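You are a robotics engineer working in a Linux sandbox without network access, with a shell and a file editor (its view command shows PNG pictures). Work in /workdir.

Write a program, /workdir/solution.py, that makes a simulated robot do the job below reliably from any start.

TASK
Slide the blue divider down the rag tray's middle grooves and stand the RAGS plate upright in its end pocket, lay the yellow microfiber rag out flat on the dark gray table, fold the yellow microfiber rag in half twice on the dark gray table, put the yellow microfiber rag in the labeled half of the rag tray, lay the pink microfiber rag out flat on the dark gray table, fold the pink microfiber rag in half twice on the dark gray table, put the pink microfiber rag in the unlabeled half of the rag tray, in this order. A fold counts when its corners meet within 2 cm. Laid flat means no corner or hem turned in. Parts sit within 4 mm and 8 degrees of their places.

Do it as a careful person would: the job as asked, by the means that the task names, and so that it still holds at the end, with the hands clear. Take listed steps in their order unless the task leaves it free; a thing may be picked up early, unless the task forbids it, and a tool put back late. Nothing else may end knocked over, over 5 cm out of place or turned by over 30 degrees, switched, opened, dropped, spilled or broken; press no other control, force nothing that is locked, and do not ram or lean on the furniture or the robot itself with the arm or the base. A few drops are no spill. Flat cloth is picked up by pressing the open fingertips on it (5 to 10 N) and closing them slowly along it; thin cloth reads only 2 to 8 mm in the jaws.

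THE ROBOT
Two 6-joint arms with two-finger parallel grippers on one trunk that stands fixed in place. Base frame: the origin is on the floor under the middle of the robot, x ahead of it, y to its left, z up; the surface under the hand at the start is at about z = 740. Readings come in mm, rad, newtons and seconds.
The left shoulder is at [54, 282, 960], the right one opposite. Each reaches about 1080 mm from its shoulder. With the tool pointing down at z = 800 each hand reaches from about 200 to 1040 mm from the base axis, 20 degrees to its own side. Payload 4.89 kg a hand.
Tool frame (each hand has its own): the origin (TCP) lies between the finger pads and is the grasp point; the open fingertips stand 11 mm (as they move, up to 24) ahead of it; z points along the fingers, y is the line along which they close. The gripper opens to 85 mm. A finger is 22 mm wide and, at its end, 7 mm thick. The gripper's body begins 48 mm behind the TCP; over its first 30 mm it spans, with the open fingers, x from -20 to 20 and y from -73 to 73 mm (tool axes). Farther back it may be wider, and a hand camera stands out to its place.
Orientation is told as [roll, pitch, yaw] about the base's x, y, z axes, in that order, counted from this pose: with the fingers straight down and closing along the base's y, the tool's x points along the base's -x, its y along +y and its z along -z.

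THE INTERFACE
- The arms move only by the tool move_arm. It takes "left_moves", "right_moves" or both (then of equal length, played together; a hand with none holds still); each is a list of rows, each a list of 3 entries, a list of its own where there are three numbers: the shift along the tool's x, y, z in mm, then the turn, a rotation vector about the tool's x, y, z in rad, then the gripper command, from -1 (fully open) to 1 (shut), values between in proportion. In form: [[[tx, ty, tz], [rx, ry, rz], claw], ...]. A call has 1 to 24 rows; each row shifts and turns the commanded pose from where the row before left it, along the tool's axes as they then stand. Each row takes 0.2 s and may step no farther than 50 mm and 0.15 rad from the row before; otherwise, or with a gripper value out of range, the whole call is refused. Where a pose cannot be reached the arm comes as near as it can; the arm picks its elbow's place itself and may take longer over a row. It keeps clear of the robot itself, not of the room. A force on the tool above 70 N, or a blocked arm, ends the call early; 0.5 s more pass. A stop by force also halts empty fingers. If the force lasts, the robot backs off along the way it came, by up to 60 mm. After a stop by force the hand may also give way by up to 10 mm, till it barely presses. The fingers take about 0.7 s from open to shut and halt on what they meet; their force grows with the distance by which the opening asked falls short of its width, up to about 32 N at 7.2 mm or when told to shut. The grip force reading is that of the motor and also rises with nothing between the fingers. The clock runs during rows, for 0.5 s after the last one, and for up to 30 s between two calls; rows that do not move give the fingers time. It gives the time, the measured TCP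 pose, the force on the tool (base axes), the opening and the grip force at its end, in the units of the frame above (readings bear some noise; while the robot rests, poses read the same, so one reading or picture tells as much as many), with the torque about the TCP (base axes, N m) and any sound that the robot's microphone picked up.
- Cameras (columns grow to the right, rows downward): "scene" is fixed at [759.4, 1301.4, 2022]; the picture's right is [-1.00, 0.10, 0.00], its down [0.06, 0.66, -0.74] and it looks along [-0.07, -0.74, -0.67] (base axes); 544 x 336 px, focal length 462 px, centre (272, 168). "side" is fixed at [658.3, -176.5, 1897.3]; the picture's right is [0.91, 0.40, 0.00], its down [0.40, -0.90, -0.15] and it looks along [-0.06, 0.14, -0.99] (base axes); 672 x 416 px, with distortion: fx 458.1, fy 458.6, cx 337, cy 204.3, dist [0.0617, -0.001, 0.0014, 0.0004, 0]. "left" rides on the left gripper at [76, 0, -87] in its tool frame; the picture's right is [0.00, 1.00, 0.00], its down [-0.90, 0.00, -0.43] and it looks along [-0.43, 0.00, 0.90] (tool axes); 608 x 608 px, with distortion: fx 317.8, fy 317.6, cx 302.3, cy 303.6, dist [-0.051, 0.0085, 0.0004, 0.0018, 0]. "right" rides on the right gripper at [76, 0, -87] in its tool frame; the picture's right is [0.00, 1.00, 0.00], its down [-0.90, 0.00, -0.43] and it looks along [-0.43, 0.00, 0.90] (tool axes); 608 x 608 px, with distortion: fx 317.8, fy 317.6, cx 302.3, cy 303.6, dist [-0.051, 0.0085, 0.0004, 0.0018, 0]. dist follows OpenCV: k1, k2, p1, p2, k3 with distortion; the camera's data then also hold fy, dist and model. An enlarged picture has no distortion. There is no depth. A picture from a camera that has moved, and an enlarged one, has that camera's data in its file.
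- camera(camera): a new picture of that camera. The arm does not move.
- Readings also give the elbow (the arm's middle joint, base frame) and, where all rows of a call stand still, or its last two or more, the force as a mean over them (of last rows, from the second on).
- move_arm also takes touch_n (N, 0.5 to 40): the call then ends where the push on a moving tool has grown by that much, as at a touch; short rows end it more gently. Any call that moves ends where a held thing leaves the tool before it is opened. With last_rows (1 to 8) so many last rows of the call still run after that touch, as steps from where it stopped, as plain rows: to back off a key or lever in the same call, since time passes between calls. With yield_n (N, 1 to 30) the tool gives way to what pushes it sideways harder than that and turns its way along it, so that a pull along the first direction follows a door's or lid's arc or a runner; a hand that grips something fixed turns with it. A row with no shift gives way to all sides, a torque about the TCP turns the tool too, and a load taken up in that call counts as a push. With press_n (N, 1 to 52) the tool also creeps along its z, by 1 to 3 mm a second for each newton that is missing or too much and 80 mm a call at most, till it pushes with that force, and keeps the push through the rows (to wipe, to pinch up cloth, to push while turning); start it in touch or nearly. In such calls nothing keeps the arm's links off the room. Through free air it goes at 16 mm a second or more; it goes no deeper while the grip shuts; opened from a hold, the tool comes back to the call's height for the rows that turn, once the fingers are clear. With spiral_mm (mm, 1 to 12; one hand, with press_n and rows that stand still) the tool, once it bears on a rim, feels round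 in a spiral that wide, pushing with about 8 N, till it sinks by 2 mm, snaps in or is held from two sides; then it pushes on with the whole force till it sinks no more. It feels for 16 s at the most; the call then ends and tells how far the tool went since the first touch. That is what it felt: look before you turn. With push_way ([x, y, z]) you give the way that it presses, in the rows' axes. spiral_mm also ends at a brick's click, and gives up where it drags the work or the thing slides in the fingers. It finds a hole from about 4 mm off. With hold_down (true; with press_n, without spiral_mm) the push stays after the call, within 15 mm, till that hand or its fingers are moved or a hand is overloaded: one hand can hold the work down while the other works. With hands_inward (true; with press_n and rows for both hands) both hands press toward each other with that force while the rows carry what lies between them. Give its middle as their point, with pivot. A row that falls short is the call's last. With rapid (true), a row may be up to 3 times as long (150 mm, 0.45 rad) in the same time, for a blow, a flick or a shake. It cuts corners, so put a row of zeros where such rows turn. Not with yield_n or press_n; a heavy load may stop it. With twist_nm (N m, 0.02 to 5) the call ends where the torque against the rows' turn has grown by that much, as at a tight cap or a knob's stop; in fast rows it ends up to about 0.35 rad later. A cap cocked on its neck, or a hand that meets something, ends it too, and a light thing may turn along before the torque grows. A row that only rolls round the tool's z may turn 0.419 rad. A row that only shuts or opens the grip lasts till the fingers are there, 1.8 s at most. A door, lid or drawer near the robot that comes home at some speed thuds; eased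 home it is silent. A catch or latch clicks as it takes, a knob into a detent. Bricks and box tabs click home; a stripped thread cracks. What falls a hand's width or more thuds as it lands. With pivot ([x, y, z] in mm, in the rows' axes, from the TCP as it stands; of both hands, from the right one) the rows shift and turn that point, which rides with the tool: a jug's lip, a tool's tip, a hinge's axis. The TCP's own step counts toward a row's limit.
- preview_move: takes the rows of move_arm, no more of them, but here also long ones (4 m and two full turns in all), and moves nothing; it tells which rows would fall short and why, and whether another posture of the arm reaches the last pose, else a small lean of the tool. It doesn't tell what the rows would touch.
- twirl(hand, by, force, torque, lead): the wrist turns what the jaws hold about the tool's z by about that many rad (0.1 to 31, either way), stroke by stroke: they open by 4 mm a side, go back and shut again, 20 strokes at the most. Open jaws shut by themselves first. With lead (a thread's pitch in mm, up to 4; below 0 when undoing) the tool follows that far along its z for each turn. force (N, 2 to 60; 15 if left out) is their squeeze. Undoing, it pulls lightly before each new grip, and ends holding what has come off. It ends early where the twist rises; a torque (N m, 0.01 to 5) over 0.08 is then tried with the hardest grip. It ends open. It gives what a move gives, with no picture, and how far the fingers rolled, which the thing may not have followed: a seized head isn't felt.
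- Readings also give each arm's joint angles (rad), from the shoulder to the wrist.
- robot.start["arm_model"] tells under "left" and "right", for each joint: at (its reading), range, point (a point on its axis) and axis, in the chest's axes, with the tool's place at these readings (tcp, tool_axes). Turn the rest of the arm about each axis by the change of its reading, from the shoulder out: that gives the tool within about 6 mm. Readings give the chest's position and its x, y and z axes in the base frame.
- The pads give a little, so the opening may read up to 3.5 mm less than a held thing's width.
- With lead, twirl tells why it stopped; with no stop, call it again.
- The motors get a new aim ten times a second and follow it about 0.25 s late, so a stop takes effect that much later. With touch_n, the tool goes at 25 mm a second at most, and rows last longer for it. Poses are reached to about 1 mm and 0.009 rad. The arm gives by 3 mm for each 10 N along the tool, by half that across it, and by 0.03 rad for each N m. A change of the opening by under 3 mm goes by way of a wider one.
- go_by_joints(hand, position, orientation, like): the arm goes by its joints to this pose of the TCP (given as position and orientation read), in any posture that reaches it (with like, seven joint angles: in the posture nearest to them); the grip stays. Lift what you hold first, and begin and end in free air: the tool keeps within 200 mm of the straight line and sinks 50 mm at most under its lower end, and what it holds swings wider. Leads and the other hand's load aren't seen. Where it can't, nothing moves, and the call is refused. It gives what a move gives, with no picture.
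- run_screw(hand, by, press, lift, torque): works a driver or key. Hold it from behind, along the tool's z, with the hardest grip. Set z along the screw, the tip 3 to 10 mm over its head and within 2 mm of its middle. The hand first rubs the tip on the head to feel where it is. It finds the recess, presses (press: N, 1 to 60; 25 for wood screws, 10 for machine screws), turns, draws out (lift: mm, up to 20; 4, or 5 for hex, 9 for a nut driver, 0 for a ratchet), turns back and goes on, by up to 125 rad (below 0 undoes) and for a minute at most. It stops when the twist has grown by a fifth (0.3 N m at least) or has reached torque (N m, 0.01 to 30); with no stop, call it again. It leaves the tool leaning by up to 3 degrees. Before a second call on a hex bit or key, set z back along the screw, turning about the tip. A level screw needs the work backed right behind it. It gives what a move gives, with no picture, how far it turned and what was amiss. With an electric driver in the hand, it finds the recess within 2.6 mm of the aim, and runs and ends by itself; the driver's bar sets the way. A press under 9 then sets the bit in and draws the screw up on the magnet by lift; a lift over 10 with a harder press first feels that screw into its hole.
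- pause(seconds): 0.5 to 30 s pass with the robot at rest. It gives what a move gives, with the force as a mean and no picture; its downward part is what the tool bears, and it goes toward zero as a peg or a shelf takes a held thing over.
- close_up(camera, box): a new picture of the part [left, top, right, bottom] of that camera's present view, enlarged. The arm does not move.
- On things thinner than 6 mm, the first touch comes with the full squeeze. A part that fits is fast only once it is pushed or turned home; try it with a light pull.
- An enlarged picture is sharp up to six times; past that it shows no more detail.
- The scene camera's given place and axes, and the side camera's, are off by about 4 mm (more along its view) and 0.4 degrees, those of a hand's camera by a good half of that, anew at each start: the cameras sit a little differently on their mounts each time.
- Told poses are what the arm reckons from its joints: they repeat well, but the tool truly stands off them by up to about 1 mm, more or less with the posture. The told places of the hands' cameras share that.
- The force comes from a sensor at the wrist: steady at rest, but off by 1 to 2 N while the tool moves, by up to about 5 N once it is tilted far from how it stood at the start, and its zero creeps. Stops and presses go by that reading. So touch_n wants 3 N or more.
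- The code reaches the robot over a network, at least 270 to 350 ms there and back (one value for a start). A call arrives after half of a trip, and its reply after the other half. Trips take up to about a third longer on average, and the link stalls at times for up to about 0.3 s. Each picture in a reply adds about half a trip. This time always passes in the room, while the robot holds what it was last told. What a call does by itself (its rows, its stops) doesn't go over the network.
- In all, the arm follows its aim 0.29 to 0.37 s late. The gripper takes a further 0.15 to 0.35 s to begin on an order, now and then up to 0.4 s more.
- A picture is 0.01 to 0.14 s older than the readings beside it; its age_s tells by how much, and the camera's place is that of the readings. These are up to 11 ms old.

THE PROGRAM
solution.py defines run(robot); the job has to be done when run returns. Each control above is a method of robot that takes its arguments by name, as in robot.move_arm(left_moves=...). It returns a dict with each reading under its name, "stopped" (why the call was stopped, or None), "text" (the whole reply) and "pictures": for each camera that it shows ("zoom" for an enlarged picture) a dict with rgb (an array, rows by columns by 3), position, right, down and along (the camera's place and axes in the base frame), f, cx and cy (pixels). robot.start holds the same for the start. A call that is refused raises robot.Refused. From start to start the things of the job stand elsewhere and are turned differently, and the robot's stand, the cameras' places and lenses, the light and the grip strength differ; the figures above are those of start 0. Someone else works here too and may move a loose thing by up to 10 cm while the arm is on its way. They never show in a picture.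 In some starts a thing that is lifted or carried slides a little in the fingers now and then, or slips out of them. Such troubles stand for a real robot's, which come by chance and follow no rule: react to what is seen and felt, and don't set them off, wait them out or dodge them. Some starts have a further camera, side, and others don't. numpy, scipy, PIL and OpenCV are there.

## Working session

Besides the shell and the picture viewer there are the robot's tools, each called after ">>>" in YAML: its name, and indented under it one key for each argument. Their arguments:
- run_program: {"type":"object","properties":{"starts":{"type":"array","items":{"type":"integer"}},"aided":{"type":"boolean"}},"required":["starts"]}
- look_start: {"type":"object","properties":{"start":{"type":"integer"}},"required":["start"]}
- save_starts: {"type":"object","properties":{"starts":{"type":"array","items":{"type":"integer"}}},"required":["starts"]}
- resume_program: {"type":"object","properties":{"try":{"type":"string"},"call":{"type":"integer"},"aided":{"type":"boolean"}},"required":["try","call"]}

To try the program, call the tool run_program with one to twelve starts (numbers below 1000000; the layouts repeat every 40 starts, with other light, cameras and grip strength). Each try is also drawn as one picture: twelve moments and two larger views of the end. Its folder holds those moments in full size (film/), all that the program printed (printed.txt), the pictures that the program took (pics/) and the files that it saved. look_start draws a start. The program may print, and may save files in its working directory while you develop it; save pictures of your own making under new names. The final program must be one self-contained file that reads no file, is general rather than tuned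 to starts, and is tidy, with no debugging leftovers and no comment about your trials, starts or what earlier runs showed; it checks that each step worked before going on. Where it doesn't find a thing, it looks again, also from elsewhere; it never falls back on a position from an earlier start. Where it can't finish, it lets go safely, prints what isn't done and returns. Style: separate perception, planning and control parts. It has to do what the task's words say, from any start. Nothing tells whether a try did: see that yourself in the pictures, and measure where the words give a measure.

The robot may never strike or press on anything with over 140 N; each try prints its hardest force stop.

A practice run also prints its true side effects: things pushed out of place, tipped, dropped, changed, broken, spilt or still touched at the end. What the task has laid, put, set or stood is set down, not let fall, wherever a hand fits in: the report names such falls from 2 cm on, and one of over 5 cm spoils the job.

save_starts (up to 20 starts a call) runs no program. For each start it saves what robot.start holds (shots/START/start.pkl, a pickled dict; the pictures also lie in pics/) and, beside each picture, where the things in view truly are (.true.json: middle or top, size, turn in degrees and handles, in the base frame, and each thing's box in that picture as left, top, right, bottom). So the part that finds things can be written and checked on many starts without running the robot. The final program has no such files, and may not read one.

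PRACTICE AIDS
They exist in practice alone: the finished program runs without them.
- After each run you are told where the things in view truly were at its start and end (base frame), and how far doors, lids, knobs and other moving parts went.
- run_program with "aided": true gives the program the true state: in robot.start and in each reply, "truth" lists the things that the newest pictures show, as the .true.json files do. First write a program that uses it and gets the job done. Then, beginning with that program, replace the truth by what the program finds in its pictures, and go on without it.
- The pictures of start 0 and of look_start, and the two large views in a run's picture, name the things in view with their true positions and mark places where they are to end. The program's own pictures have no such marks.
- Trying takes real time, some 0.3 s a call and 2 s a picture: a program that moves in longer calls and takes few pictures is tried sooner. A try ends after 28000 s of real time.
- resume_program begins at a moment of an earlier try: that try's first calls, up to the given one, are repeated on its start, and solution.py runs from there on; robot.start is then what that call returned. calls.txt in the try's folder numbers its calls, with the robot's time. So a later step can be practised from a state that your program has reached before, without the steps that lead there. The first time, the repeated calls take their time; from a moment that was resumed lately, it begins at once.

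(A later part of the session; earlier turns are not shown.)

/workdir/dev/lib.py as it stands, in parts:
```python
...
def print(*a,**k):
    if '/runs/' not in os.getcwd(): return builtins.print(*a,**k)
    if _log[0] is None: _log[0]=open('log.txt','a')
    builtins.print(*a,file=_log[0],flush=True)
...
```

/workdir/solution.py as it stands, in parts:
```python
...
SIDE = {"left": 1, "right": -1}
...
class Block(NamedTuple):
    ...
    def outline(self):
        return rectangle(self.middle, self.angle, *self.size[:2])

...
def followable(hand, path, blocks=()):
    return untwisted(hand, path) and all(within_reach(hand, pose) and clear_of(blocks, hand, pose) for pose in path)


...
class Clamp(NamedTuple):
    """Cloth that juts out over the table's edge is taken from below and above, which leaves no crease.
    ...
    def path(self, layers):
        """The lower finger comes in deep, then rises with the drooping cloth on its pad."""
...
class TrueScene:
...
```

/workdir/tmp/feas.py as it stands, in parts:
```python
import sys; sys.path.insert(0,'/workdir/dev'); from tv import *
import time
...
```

View /workdir/v/a.png

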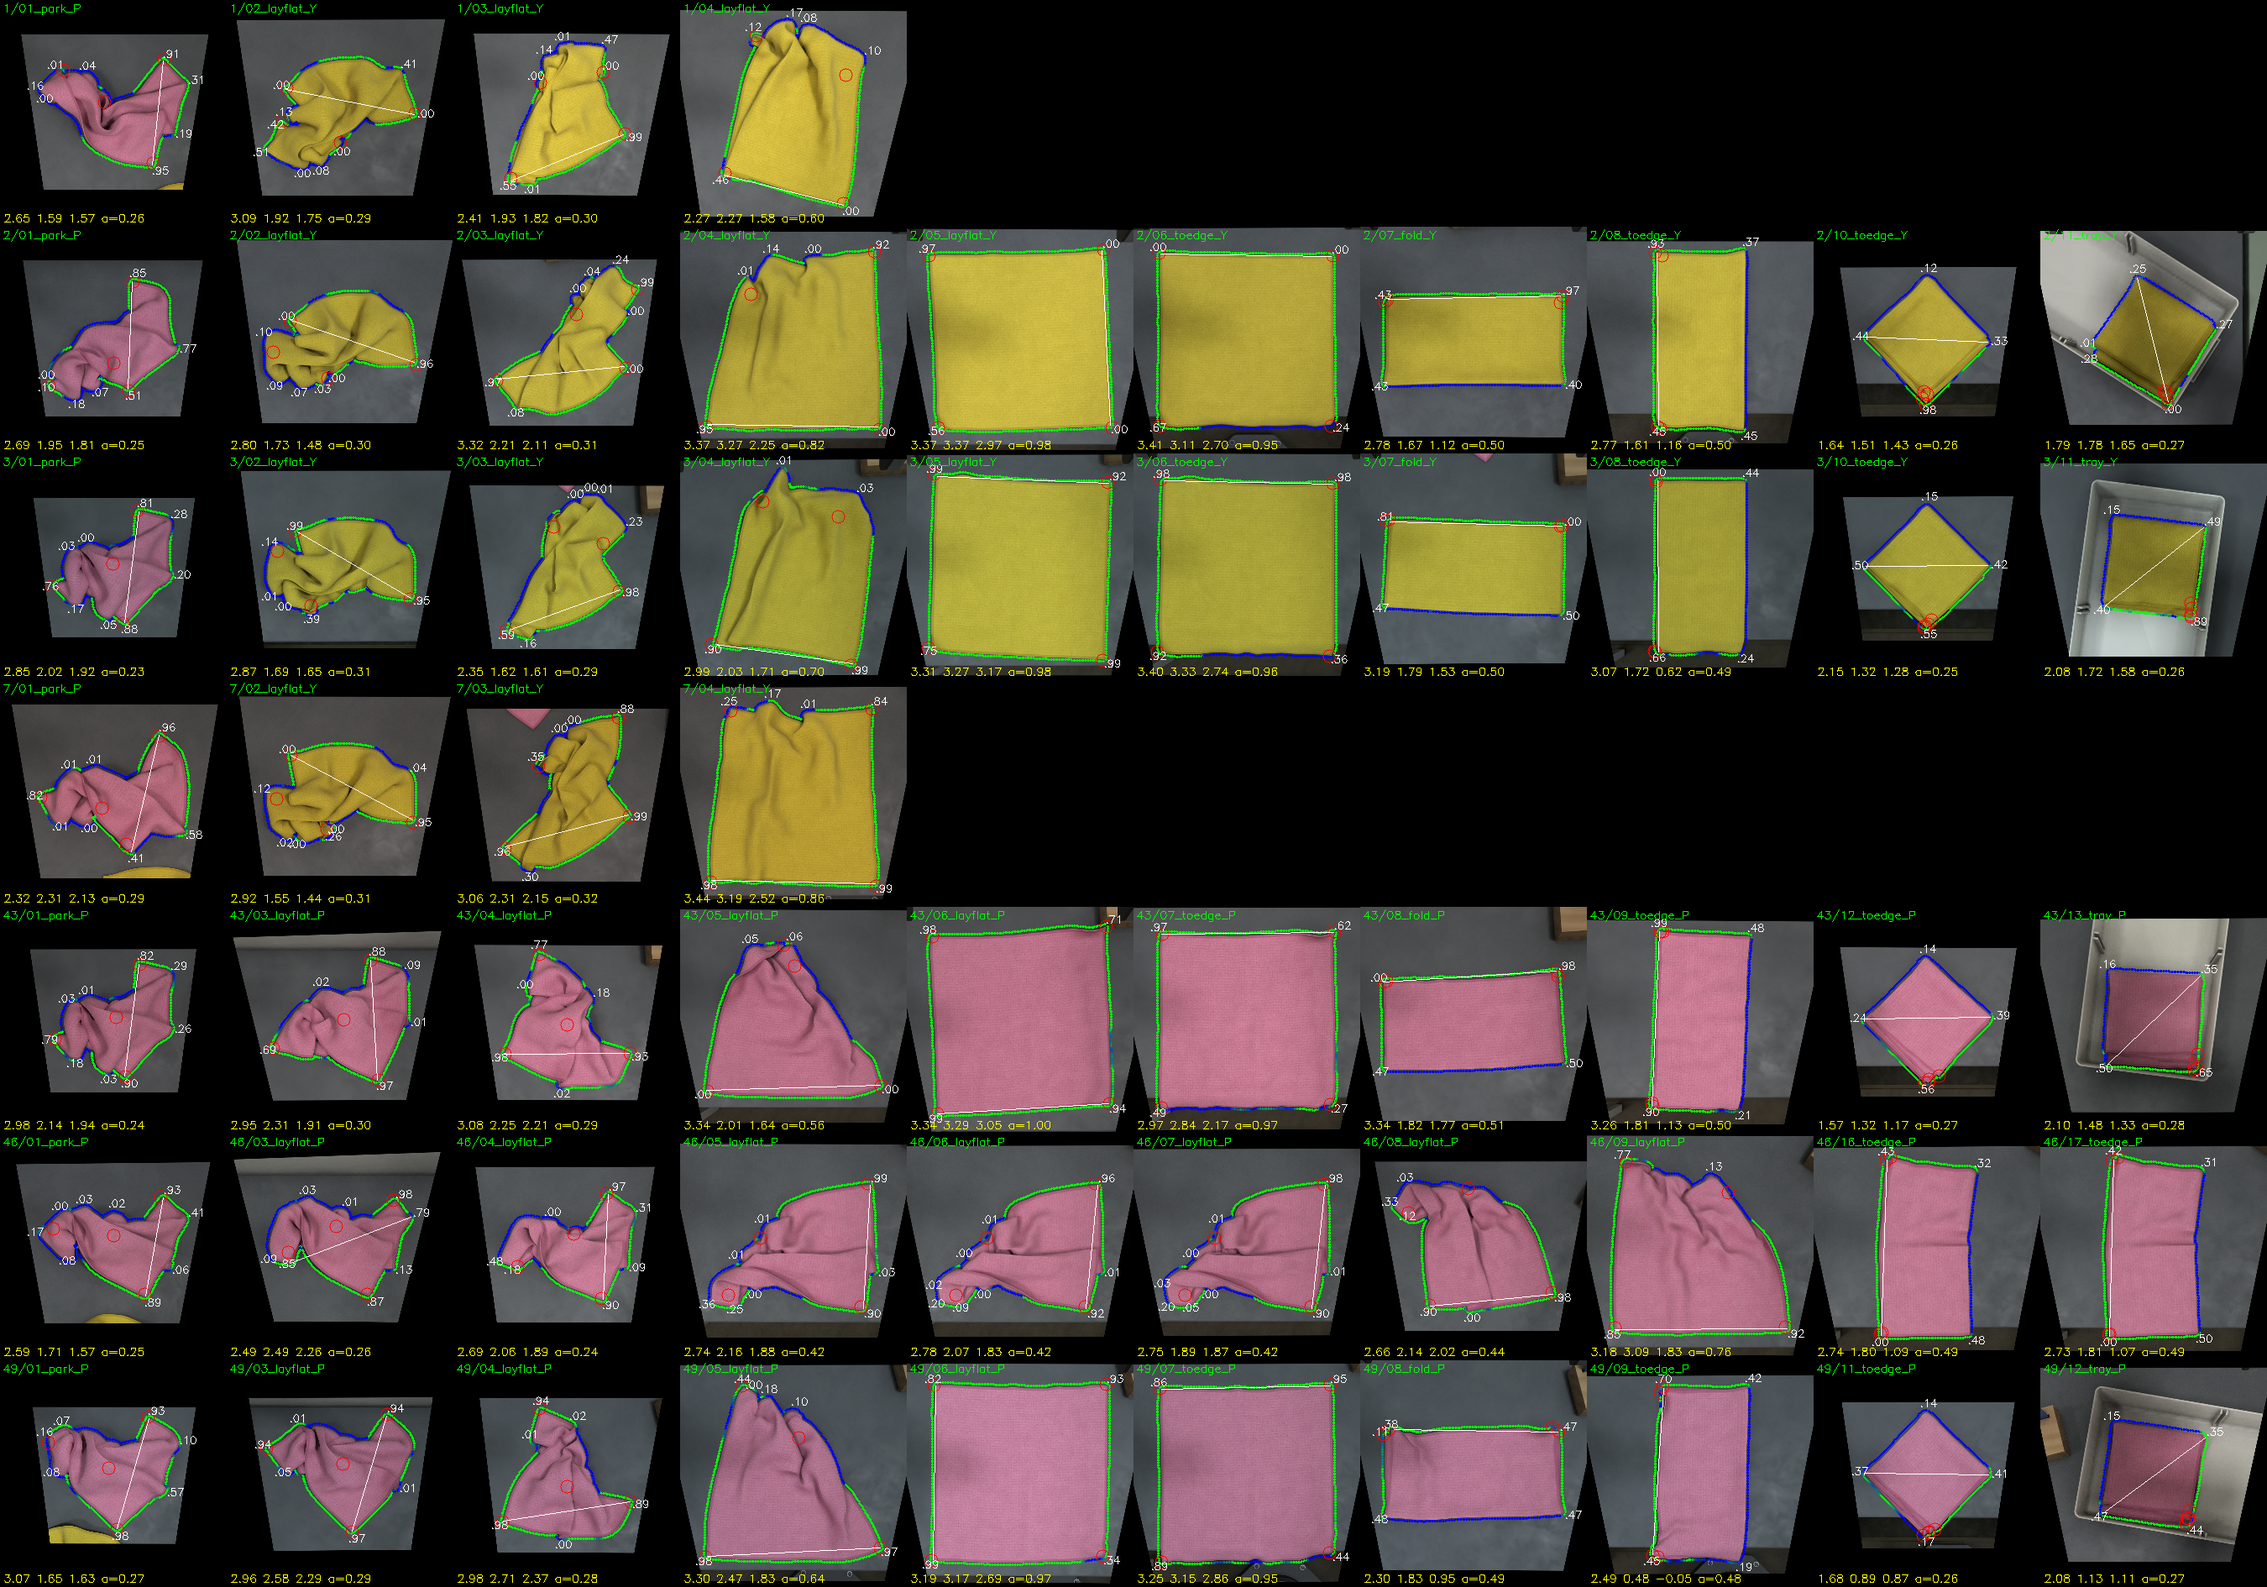

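```bash
cd /workdir && for s in 2 3 4 43 49; do grep -E "^TOP|^clamps|^span" runs/037_start$s/log.txt | cut -c1-150 | grep -v park; done; grep -A14 "TOP 46 14" runs/037_start46/log.txt | cut -c1-170
```

```text
TOP 2 02_layflat_Y 0.3 802 [[536,416,741],[493,324,741],[516,176,741],[589,387,742]] sides [60, 101, 149, 223] max 240
TOP 2 03_layflat_Y 0.32 789 [[751,-77,744],[709,26,741],[598,160,741],[619,-57,742]] sides [133, 111, 174, 218] max 282
TOP 2 04_layflat_Y 0.84 773 [[718,-95,744],[647,111,741],[425,186,741],[420,-104,742]] sides [298, 217, 234, 290] max 405
clamps [403.0, 157.0, 25.0, -1.57, -0.25, 0.7, -0.2] [403.0, -77.0, 25.0, 1.57, 0.0, 0.7, -0.2]
span 248
TOP 2 05_layflat_Y 1.0 757 [[433,-117,741],[435,170,757],[722,191,741],[731,-103,742]] sides [298, 287, 288, 294] max 422
TOP 2 06_toedge_Y 0.98 757 [[385,-109,724],[391,178,757],[678,186,741],[674,-106,742]] sides [289, 288, 287, 292] max 416
clamps [403.0, -79.57, 22.33, 1.57, 0.0, 0.7, -0.2] [403.0, 156.66, 20.76, -1.57, 0.0, 0.7, -0.2]
TOP 2 07_fold_Y 0.52 755 [[683,-109,745],[678,184,742],[674,188,741],[673,-107,741]] sides [10, 293, 5, 295] max 297
TOP 2 08_toedge_Y 0.52 755 [[673,111,746],[381,109,737],[378,106,734],[670,101,741]] sides [11, 292, 5, 292] max 295
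clamps [403.0, 38.27, 24.49, 1.57, 0.0, 0.7, -0.2]
TOP 2 09_fold_Y 0.26 774 [[673,111,745],[657,85,746],[658,95,773],[670,101,741]] sides [11, 30, 28, 34] max 35
TOP 2 10_toedge_Y 0.27 765 [[368,41,741],[389,44,743],[386,38,765],[378,47,735]] sides [13, 21, 23, 32] max 32
TOP 2 11_tray_Y 0.28 764 [[541,-492,751],[560,-490,753],[561,-487,757],[551,-492,747]] sides [10, 19, 5, 15] max 21
TOP 3 02_layflat_Y 0.31 802 [[654,318,741],[562,261,741],[574,95,741],[688,288,741]] sides [45, 108, 166, 224] max 236
TOP 3 03_layflat_Y 0.3 789 [[794,156,741],[822,240,741],[648,320,741],[714,129,741]] sides [84, 88, 191, 202] max 219
TOP 3 04_layflat_Y 0.7 786 [[772,130,741],[798,258,741],[557,343,741],[522,109,741]] sides [250, 130, 255, 236] max 313
clamps [503.0, 352.0, 25.0, -1.57, -0.25, 0.7, -0.2] [503.0, 118.0, 25.0, 1.57, 0.0, 0.7, 0.2]
span 252
TOP 3 05_layflat_Y 1.0 758 [[513,95,743],[536,382,758],[825,379,741],[811,86,741]] sides [298, 288, 289, 293] max 421
TOP 3 06_toedge_Y 0.98 758 [[481,93,727],[493,380,758],[781,381,741],[774,92,741]] sides [293, 288, 288, 289] max 416
clamps [503.0, 118.53, 25.25, 1.57, -0.25, 0.7, -0.2] [503.0, 356.26, 18.9, -1.57, -0.25, 0.7, -0.2]
TOP 3 07_fold_Y 0.51 747 [[772,88,743],[782,378,742],[781,383,741],[771,90,741]] sides [3, 290, 5, 293] max 295
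TOP 3 08_toedge_Y 0.52 748 [[772,306,743],[483,309,733],[480,309,729],[769,306,741]] sides [3, 289, 5, 289] max 292
clamps [503.0, 231.27, 27.58, -1.57, 0.0, 0.7, -0.2]
TOP 3 09_fold_Y 0.27 776 [[770,307,743],[753,287,746],[753,298,773],[767,306,741]] sides [3, 26, 29, 35] max 35
TOP 3 10_toedge_Y 0.27 762 [[469,101,730],[484,88,744],[477,94,751],[472,100,725]] sides [5, 24, 11, 27] max 27
TOP 3 11_tray_Y 0.26 767 [[760,-494,748],[783,-493,752],[774,-493,757],[763,-495,745]] sides [4, 23, 10, 16] max 23
TOP 4 02_layflat_Y 0.33 799 [[563,397,741],[544,294,741],[637,156,741],[626,370,743]] sides [68, 104, 166, 214] max 252
TOP 4 03_layflat_Y 0.37 785 [[727,48,749],[755,182,741],[704,344,741],[630,123,743]] sides [122, 137, 169, 233] max 297
TOP 4 04_layflat_Y 0.79 770 [[770,87,748],[694,250,741],[480,353,741],[476,61,743]] sides [295, 179, 237, 292] max 393
clamps [453.0, 322.0, 25.0, -1.57, -0.25, 0.6, -0.2] [453.0, 88.0, 25.0, 1.57, 0.0, 0.7, -0.2]
span 247
TOP 4 05_layflat_Y 0.99 758 [[479,47,741],[488,332,758],[772,349,741],[777,61,741]] sides [298, 285, 285, 288] max 420
TOP 4 06_layflat_Y 0.99 755 [[479,47,741],[483,337,755],[772,349,741],[777,61,741]] sides [298, 290, 289, 288] max 420
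TOP 4 07_toedge_Y 0.98 756 [[439,56,727],[445,346,756],[733,347,741],[728,64,741]] sides [289, 291, 288, 283] max 413
clamps [453.0, 82.91, 23.5, 1.57, 0.0, 0.7, -0.2] [453.0, 325.99, 20.03, -1.57, -0.25, 0.65, -0.2]
TOP 4 08_fold_Y 0.51 753 [[728,58,749],[731,342,743],[732,348,741],[727,62,741]] sides [9, 284, 6, 286] max 290
TOP 4 09_toedge_Y 0.51 751 [[723,275,748],[439,281,740],[434,284,736],[719,275,741]] sides [8, 284, 7, 285] max 289
clamps [453.0, 206.27, 24.98, 1.57, -0.25, 0.7, -0.2]
TOP 4 10_fold_Y 0.26 757 [[723,275,749],[721,267,749],[715,278,748],[719,275,741]] sides [8, 8, 12, 8] max 12
TOP 4 11_toedge_Y 0.27 757 [[421,104,746],[429,107,749],[426,96,748],[426,102,733]] sides [14, 9, 11, 16] max 17
TOP 4 12_toedge_Y 0.27 757 [[418,101,742],[426,104,747],[423,92,747],[425,98,729]] sides [15, 9, 12, 19] max 19
TOP 4 13_tray_Y 0.27 762 [[724,-254,761],[732,-253,757],[728,-262,757],[721,-258,757]] sides [6, 9, 9, 8] max 12
TOP 43 02_away_Y 0.31 802 [[654,318,741],[562,261,741],[574,95,741],[688,288,741]] sides [45, 108, 166, 224] max 236
TOP 43 03_layflat_P 0.29 794 [[930,368,741],[978,249,741],[1078,203,741],[876,191,743]] sides [185, 128, 110, 202] max 221
TOP 43 04_layflat_P 0.29 793 [[861,274,741],[743,227,741],[695,122,741],[693,332,742]] sides [177, 127, 115, 210] max 225
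TOP 43 05_layflat_P 0.54 782 [[766,251,760],[740,233,741],[538,88,741],[530,379,744]] sides [268, 36, 248, 291] max 291
clamps [503.0, 352.0, 25.0, -1.57, -0.25, 0.7, -0.2] [503.0, 118.0, 25.0, 1.57, 0.0, 0.7, 0.2]
span 254
TOP 43 06_layflat_P 0.97 755 [[531,369,741],[547,80,741],[838,90,751],[828,378,741]] sides [297, 289, 291, 288] max 414
TOP 43 07_toedge_P 0.96 755 [[482,382,730],[488,91,731],[774,92,752],[776,377,741]] sides [294, 291, 286, 285] max 412
clamps [503.0, 114.69, 21.61, 1.57, -0.25, 0.7, -0.2] [503.0, 353.96, 25.36, -1.57, -0.25, 0.7, -0.2]
TOP 43 08_fold_P 0.51 758 [[773,382,742],[784,98,758],[783,90,741],[774,378,741]] sides [4, 284, 18, 288] max 292
TOP 43 09_toedge_P 0.5 757 [[487,314,739],[771,298,757],[780,296,741],[492,315,739]] sides [5, 285, 18, 288] max 293
clamps [503.0, 239.28, 22.93, -1.57, 0.0, 0.7, -0.2]
TOP 43 10_fold_P 0.26 761 [[770,297,748],[775,300,748],[780,296,741],[754,305,748]] sides [17, 5, 9, 28] max 28
TOP 43 11_toedge_P 0.27 761 [[484,100,748],[479,101,747],[479,108,736],[490,83,748]] sides [18, 5, 13, 29] max 29
TOP 43 12_toedge_P 0.27 761 [[479,97,748],[474,98,747],[473,104,736],[485,80,748]] sides [18, 5, 12, 29] max 29
TOP 43 13_tray_P 0.27 766 [[586,-470,753],[577,-476,754],[574,-474,745],[601,-477,753]] sides [16, 10, 9, 28] max 28
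TOP 49 02_away_Y 0.33 797 [[520,374,741],[487,282,741],[580,147,741],[563,379,742]] sides [43, 97, 163, 232] max 234
TOP 49 03_layflat_P 0.29 797 [[876,320,741],[850,191,741],[932,117,741],[735,176,743]] sides [201, 131, 110, 205] max 210
TOP 49 04_layflat_P 0.29 781 [[716,178,741],[586,132,741],[559,29,753],[526,240,742]] sides [199, 137, 107, 213] max 216
TOP 49 05_layflat_P 0.65 776 [[662,231,741],[575,136,741],[390,-2,741],[374,291,743]] sides [294, 128, 230, 293] max 358
clamps [353.0, 262.0, 25.0, -1.57, -0.4, 0.7, -0.2] [353.0, 28.0, 25.0, 1.57, -0.25, 0.6, -0.2]
span 245
TOP 49 06_layflat_P 0.98 750 [[378,294,743],[385,7,741],[674,1,741],[673,291,741]] sides [295, 287, 289, 290] max 416
TOP 49 07_toedge_P 0.98 747 [[331,291,734],[346,3,732],[630,4,741],[624,291,741]] sides [293, 288, 284, 287] max 414
clamps [353.0, 26.25, 17.84, 1.57, -0.25, 0.65, -0.2] [353.0, 260.56, 27.36, -1.57, -0.4, 0.7, -0.2]
TOP 49 08_fold_P 0.5 758 [[629,283,742],[629,13,749],[627,-1,741],[621,293,741]] sides [12, 270, 16, 294] max 294
TOP 49 09_toedge_P 0.5 758 [[338,225,739],[608,211,750],[622,208,741],[333,219,730]] sides [11, 270, 16, 289] max 289
clamps [353.0, 145.96, 26.78, 1.57, 0.0, 0.7, -0.2]
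TOP 49 10_fold_P 0.26 761 [[613,211,754],[610,212,743],[622,208,741],[601,213,761]] sides [14, 11, 12, 29] max 29
TOP 49 11_toedge_P 0.27 760 [[325,94,750],[326,94,737],[321,104,735],[331,85,754]] sides [11, 13, 11, 28] max 28
TOP 49 12_tray_P 0.27 767 [[599,-434,755],[598,-438,746],[590,-434,745],[611,-436,758]] sides [12, 9, 9, 24] max 24
TOP 46 14_toedge_P 0.49 756 [[536,267,743],[825,242,756],[829,252,741],[537,266,735]] sides [8, 290, 18, 292] max 293
to_edge [[-17.4 -70.3]
 [ 10.7  79.1]] 0.04
[238.0 #115] rub:914 n=7 l [650, 190, 828] F[1.3, 1.5, 0.1] w84.0 r [481, -430, 1001] F[-0.3, -0.8, -0.3] w85.1
[239.4 #116] rub:915 n=2 l [649, 190, 758] F[1.3, 1.1, 0.6] w84.0
[241.4 #117] rub:916 n=5 press_n l [650, 189, 754] F[1.2, 2.8, 5.9] w84.4
[243.2 #118] rub:918 n=4 press_n l [653, 190, 753] F[-0.6, -0.5, 6.6] w84.7
[244.6 #119] rub:919 n=2 l [653, 190, 820] F[1.0, 0.3, -0.2] w84.0
[247.1 #120] view:891 n=7 l [688, 186, 1045] F[0.3, 0.6, -0.7] w84.0 r [481, -430, 1000] F[-0.9, -0.6, -0.2] w85.1
TOP 46 15_toedge_P 0.48 756 [[537,263,743],[826,242,756],[830,253,741],[537,263,735]] sides [8, 290, 19, 293] max 293
to_edge [[-16.6 -73.5]
 [ 11.3  77.5]] 0.02
[250.9 #123] rub:914 n=7 l [652, 190, 827] F[0.0, 0.1, 0.0] w84.0 r [480, -430, 1000] F[-0.5, -0.3, -0.1] w85.1
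[252.3 #124] rub:915 n=2 l [650, 189, 758] F[1.1, 0.6, -0.2] w84.0
[254.3 #125] rub:916 n=5 press_n l [651, 189, 753] F[-0.6, 1.4, 6.3] w84.7
```

```bash
cd /workdir && grep -E "^draw|^folded|^to_edge|^ \[" runs/037_start46/log.txt | cut -c1-120 | head -24; grep -H "^folded" runs/037_*/log.txt | cut -c6-130; cat mont.py | head -20; python3 - <<'E'
import cv2,glob,numpy as np
fs=[glob.glob(f'runs/037_start{s}/{p}*.jpg')[0] for s,p in ((49,'07'),(49,'08'),(49,'10'),(46,'12'),(46,'13'),(43,'08'),(2,'05'),(2,'09'))]
ims=[cv2.resize(cv2.imread(f),(500,500)) for f in fs]
cv2.imwrite('v/a.png',np.vstack([np.hstack(ims[:4]),np.hstack(ims[4:])]))
E
```

```text
draw 2.38 347 [  76.9 -198.9] 97 -0.37 False False
draw 2.08 207 [ -64.6 -173.4] 27 0.36 False True
draw 2.19 284 [ -13.8 -254.3] 32 0.05 False True
draw 2.06 273 [ -14.2 -244.4] 33 0.06 False True
draw 2.71 218 [207.7 -22.3] 19 -1.46 False False
draw 2.67 213 [  20.6 -204.9] 13 -0.1 False True
draw 3.22 290 [   0.2 -288.7] 6 -0.0 True True
to_edge [[  50.  -140.9]
 [  44.   147.1]] 0.0
to_edge [[   5.8 -145.8]
 [   1.5  147.9]] 0.01
folded [146.9 293.5 153.  300.3] [5.2 2.3 4.2 3.1]
to_edge [[148.6 147. ]
 [301.7 147.5]] 1.57
to_edge [[-15.1 -62.2]
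 [ 12.3  85.1]] 0.09
to_edge [[-17.4 -70.3]
 [ 10.7  79.1]] 0.04
to_edge [[-16.6 -73.5]
 [ 11.3  77.5]] 0.02
to_edge [[-16.4 -73.7]
 [ 11.8  76.7]] 0.02
037_start2/log.txt:folded [145.2 295.2 145.  292. ] [0.9 0.8 6.4 1.7]
037_start2/log.txt:folded [146.  152.6 148.4 150.4] [4.9 2.4 1.2 3.3]
037_start3/log.txt:folded [147.7 291.4 147.8 296.7] [2.2 0.6 3.1 3.5]
037_start3/log.txt:folded [147.9 148.  146.5 148. ] [2.  1.  2.1 2.6]
037_start4/log.txt:folded [150.1 293.6 153.7 300.9] [3.1 1.8 2.3 6. ]
037_start4/log.txt:folded [148.7 149.  150.3 154.2] [2.9 0.5 0.  2.9]
037_start41/log.txt:folded [150.3 298.2 151.2 300.5] [2.9 1.2 2.1 2.6]
037_start41/log.txt:folded [148.7 149.5 151.5 151. ] [2.2 0.7 2.1 1.9]
037_start42/log.txt:folded [149.4 295.6 150.4 303.7] [2.3 2.  3.3 1.4]
037_start42/log.txt:folded [150.4 150.6 148.8 152.2] [2.6 0.8 2.5 2.9]
037_start43/log.txt:folded [149.5 293.  150.3 300.2] [3.9 0.1 0.9 4. ]
037_start43/log.txt:folded [146.  152.9 154.  148.6] [1.2 1.  5.5 0.5]
037_start44/log.txt:folded [148.1 297.1 151.1 302.1] [5.6 0.2 4.5 3.1]
037_start44/log.txt:folded [151.1 148.6 149.2 151.5] [2.5 3.9 1.4 1.1]
037_start46/log.txt:folded [146.9 293.5 153.  300.3] [5.2 2.3 4.2 3.1]
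037_start49/log.txt:folded [147.5 293.7 145.4 291.6] [2.  9.2 4.4 5.1]
037_start49/log.txt:folded [147.8 149.6 149.1 148.1] [3.4 0.8 7.1 1.5]
037_start6/log.txt:folded [146.7 297.1 150.9 296.7] [6.3 1.4 4.4 4.1]
037_start6/log.txt:folded [149.  148.5 150.4 150.1] [1.9 3.1 4.1 1.9]
import sys,cv2,numpy as np
def mont(files,cols,out,scale=1.0,labels=None):
    ims=[cv2.imread(f) if isinstance(f,str) else f for f in files]
    h=max(i.shape[0] for i in ims if i is not None); w=max(i.shape[1] for i in ims if i is not None)
    h2,w2=int(h*scale),int(w*scale)
    rows=(len(ims)+cols-1)//cols
    M=np.zeros((rows*h2,cols*w2,3),np.uint8)
    for k,i in enumerate(ims):
        if i is None: continue
        i=cv2.resize(i,None,fx=scale,fy=scale,interpolation=cv2.INTER_AREA if scale<1 else cv2.INTER_CUBIC)[:h2,:w2].copy()
        lab=labels[k] if labels else (files[k][-28:] if isinstance(files[k],str) else str(k))
        cv2.putText(i,lab,(3,14),0,0.45,(0,255,0),1)
        M[k//cols*h2:k//cols*h2+i.shape[0],k%cols*w2:k%cols*w2+i.shape[1]]=i
    cv2.imwrite(out,M)
if __name__=='__main__':
    mont(sys.argv[4:],int(sys.argv[2]),sys.argv[1],float(sys.argv[3]))
```

View /workdir/v/a.png

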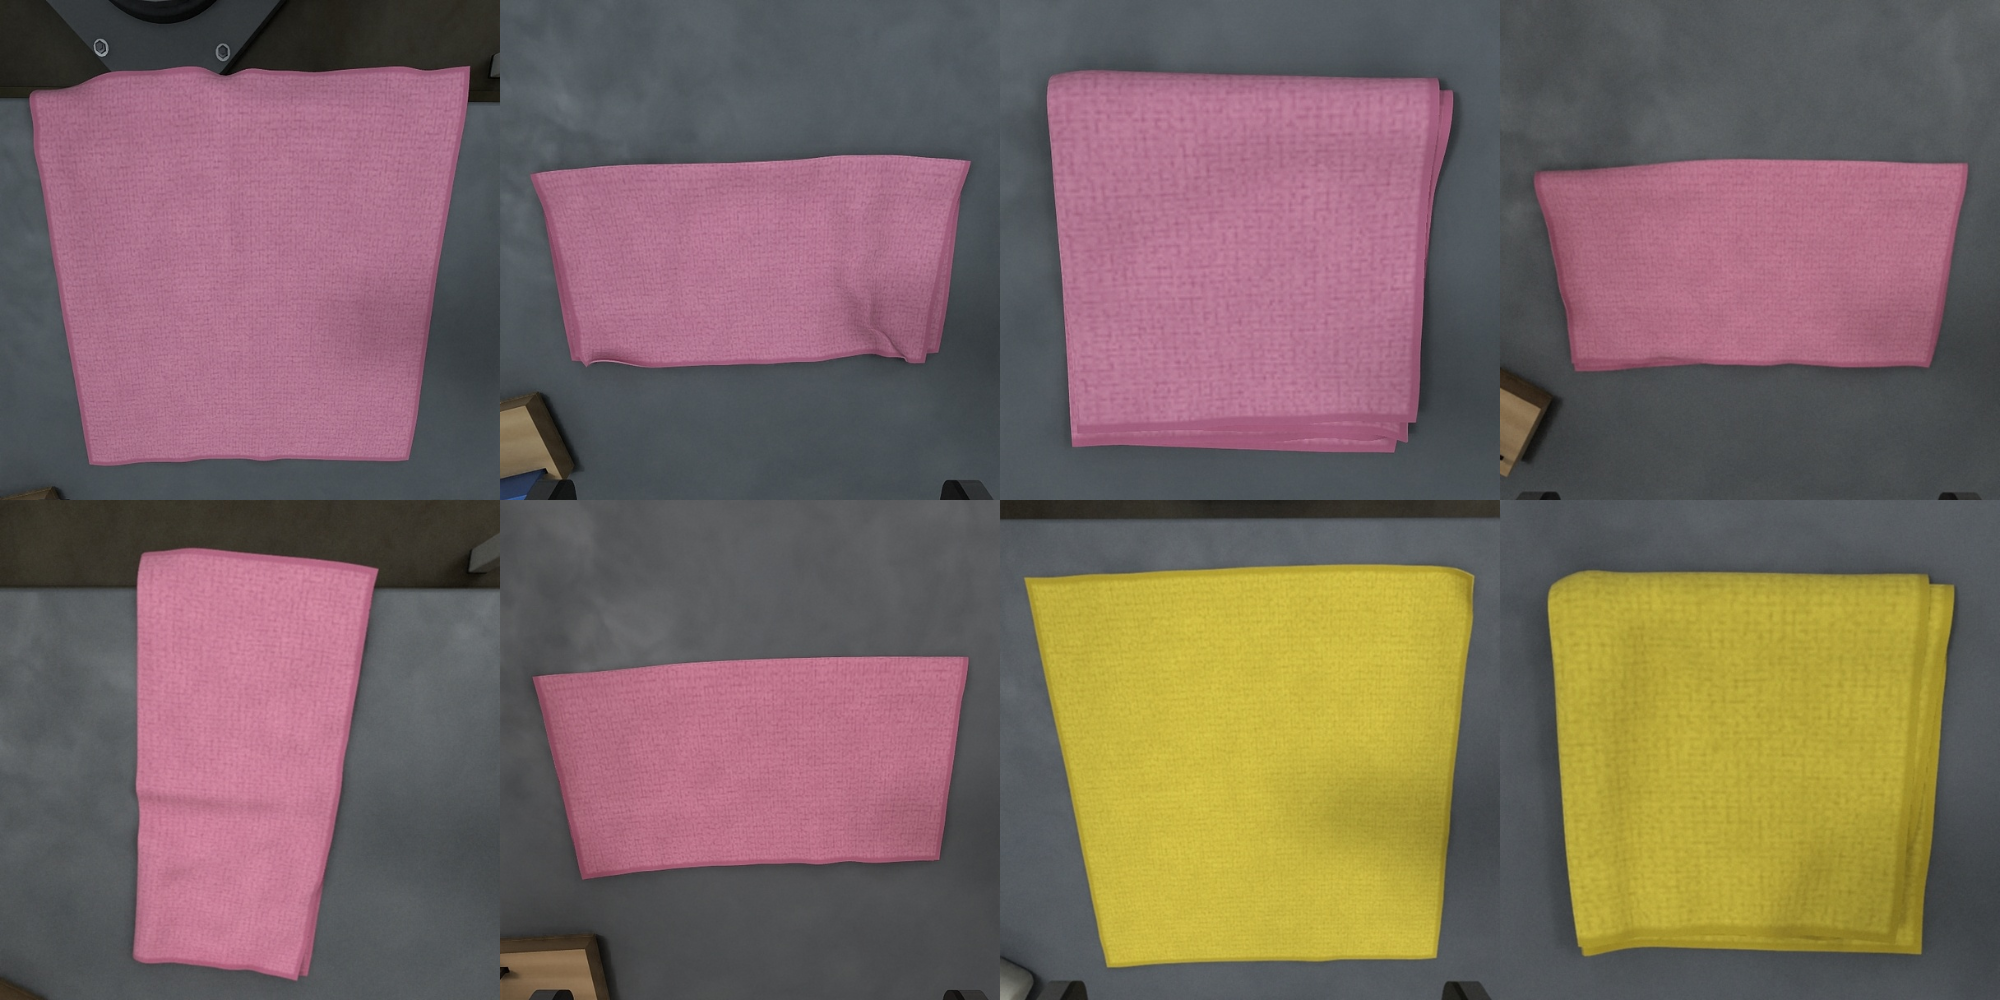

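```bash
cd /workdir && cat tmp/feas.py | head -20; cat > tmp/feas2.py <<'E'
import sys; sys.path.insert(0,'/workdir'); sys.path.insert(0,'/workdir/dev')
from solution import *
for front in (350,400,450,550):
  for hand,ys in (('left',range(100,521,35)),('right',range(-140,281,35))):
    out=[]
    for y in ys:
        best=None
        for splay in (0,-0.15,0.15,-0.3,0.3,-0.45,0.45,0.8*SIDE[hand]):
            for slant in np.arange(0.7,0.29,-0.05):
                for yaw in (-np.pi/2,np.pi/2):
                    if followable(hand,Clamp(np.array([front+3,y]),25,yaw,splay,slant,0).path(1)): best=best or (splay,slant,'ab'[yaw>0])
            if best: break
        out.append(f'{y}:'+(f'{best[0]:.2f}/{best[1]:.2f}{best[2]}'.replace('0.00/','').replace('0.','.') if best else '-'))
    print(front,hand,*out)
E
python3 tmp/feas2.py; python3 - <<'E'
import sys,pickle; sys.path.insert(0,'/workdir'); sys.path.insert(0,'/workdir/dev')
from solution import *
for n in range(20):
    dev.n=n; S=TrueScene(); o=S.holder.outline
    print(n,S.table.front,S.table.left,'spot',S.spot[1],'holder x-front',int(o[:,0].min()-S.table.front),'ymax',int(o[:,1].max()),'tray xmin-front',int(S.tray.outline[:,0].min()-S.table.front),'ymax',int(S.tray.outline[:,1].max()))
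E
```

```text
import sys; sys.path.insert(0,'/workdir/dev'); from tv import *
import time
def scene(n):
    T={t['name']:t for t in pickle.load(open(f'/workdir/shots/{n}/truth.pkl','rb'))}; tab=T['dark gray table']['top']
    table=types.SimpleNamespace(front=tab[0]-300,left=tab[1]+615); dv=T['tray divider']; tr=T['rag tray']
    return table,[L.Block(np.array(tr['centre'][:2]),np.radians(tr['yaw']),np.array([196,393,50.])),L.Block((np.array(dv['centre'])+T['label plate']['centre'])[:2]/2,np.radians(dv['yaw']),np.array([210,75,28.]))]
if __name__=='__main__':
  for n in range(20):
    table,B=scene(n); t0=time.time(); f=table.front; out=[]
    try: spot=L.work_spot(table,B)
    except L.Trouble: print(n,f,'none'); continue
    t1=time.time()
    for kind,hs in(('spread',{'left':120,'right':-120}),('fold',{'left':120,'right':-120}),('fold2',{'left':0}),('fold2',{'right':0})):
        C=L.plan_clamps({h:(np.array([f+3,spot[1]+w]),28) for h,w in hs.items()},B,(lambda h,c:L.clamped_spread(c,f,c.tips[1])) if kind=='spread' else (lambda h,c:L.fold_paths(c,np.array([f+237,c.tips[1]]),1)))
        out.append(' '.join(f'{c.splay:+.2f}/{c.slant:.2f}/{c.last_slant:+.1f}' for c in C.values()) if C else '-'*15)
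    print(n,round(f),round(table.left),round(spot[1]),' | '.join(out),round(t1-t0,1),round(time.time()-t1,1))
350 left 100:.70a 135:.70a 170:.60a 205:.40a 240:-.15/.40a 275:-.30/.40a 310:-.45/.45a 345:-.45/.30a 380:.80/.30a 415:.80/.50b 450:.80/.70a 485:.80/.70a 520:.45/.40b
350 right -140:.70a -105:.70a -70:.70a -35:.70a 0:.70a 35:.70a 70:.70a 105:.70a 140:.70a 175:.70a 210:.70a 245:.70a 280:.70a
400 left 100:.70a 135:.65a 170:.65a 205:.60a 240:.50a 275:.35a 310:-.15/.35a 345:-.15/.30a 380:-.30/.30a 415:-.45/.35a 450:-.45/.30a 485:.30/.35a 520:.15/.30a
400 right -140:.65a -105:.70a -70:.70a -35:.70a 0:.70a 35:.70a 70:.70a 105:.70a 140:.70a 175:.70a 210:.70a 245:.70a 280:.70a
450 left 100:.70a 135:.65a 170:.65a 205:.65a 240:.65a 275:.60a 310:.50a 345:.45a 380:.40a 415:.40a 450:.40a 485:.40a 520:.45a
450 right -140:.65a -105:.65a -70:.70a -35:.70a 0:.70a 35:.70a 70:.70a 105:.70a 140:.70a 175:.70a 210:.70a 245:.70a 280:.70a
550 left 100:.70a 135:.70a 170:.70a 205:.70a 240:.70a 275:.70a 310:.70a 345:.70a 380:.70a 415:.70a 450:.70a 485:.70a 520:.70a
550 right -140:.70a -105:.70a -70:.70a -35:.70a 0:.70a 35:.70a 70:.70a 105:.70a 140:.70a 175:.70a 210:.70a 245:.70a 280:.70a
0 400.0 610.0 spot 115.0 holder x-front 362 ymax 119 tray xmin-front 89 ymax -63
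1 400.0 510.0 spot 40.0 holder x-front 386 ymax -24 tray xmin-front 146 ymax -290
2 400.0 610.0 spot 40.0 holder x-front 396 ymax 85 tray xmin-front 125 ymax -166
3 500.0 560.0 spot 235.0 holder x-front 341 ymax 98 tray xmin-front 59 ymax -291
4 450.0 610.0 spot 205.0 holder x-front 291 ymax 57 tray xmin-front 78 ymax -180
5 400.0 460.0 spot 40.0 holder x-front 359 ymax -112 tray xmin-front 46 ymax -223
6 550.0 560.0 spot 190.0 holder x-front 194 ymax 24 tray xmin-front 88 ymax -224
7 350.0 660.0 spot 280.0 holder x-front 344 ymax 101 tray xmin-front 102 ymax -134
8 500.0 560.0 spot 250.0 holder x-front 236 ymax 85 tray xmin-front 60 ymax -276
9 350.0 560.0 spot 145.0 holder x-front 303 ymax -13 tray xmin-front 188 ymax -257
10 550.0 510.0 spot 40.0 holder x-front 310 ymax -130 tray xmin-front 58 ymax -171
11 350.0 560.0 spot 280.0 holder x-front 327 ymax 67 tray xmin-front 49 ymax -263
12 400.0 660.0 spot 40.0 holder x-front 381 ymax 144 tray xmin-front 71 ymax -95
13 500.0 510.0 spot 130.0 holder x-front 302 ymax -28 tray xmin-front 34 ymax -295
14 400.0 510.0 spot 145.0 holder x-front 265 ymax -20 tray xmin-front 127 ymax -275
15 450.0 610.0 spot 40.0 holder x-front 348 ymax 88 tray xmin-front 137 ymax -142
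16 450.0 510.0 spot 85.0 holder x-front 387 ymax -82 tray xmin-front 83 ymax -90
17 500.0 460.0 spot 115.0 holder x-front 263 ymax -9 tray xmin-front 115 ymax -376
18 450.0 660.0 spot 70.0 holder x-front 316 ymax 178 tray xmin-front 63 ymax -113
19 400.0 560.0 spot 250.0 holder x-front 314 ymax 108 tray xmin-front 57 ymax -158
```

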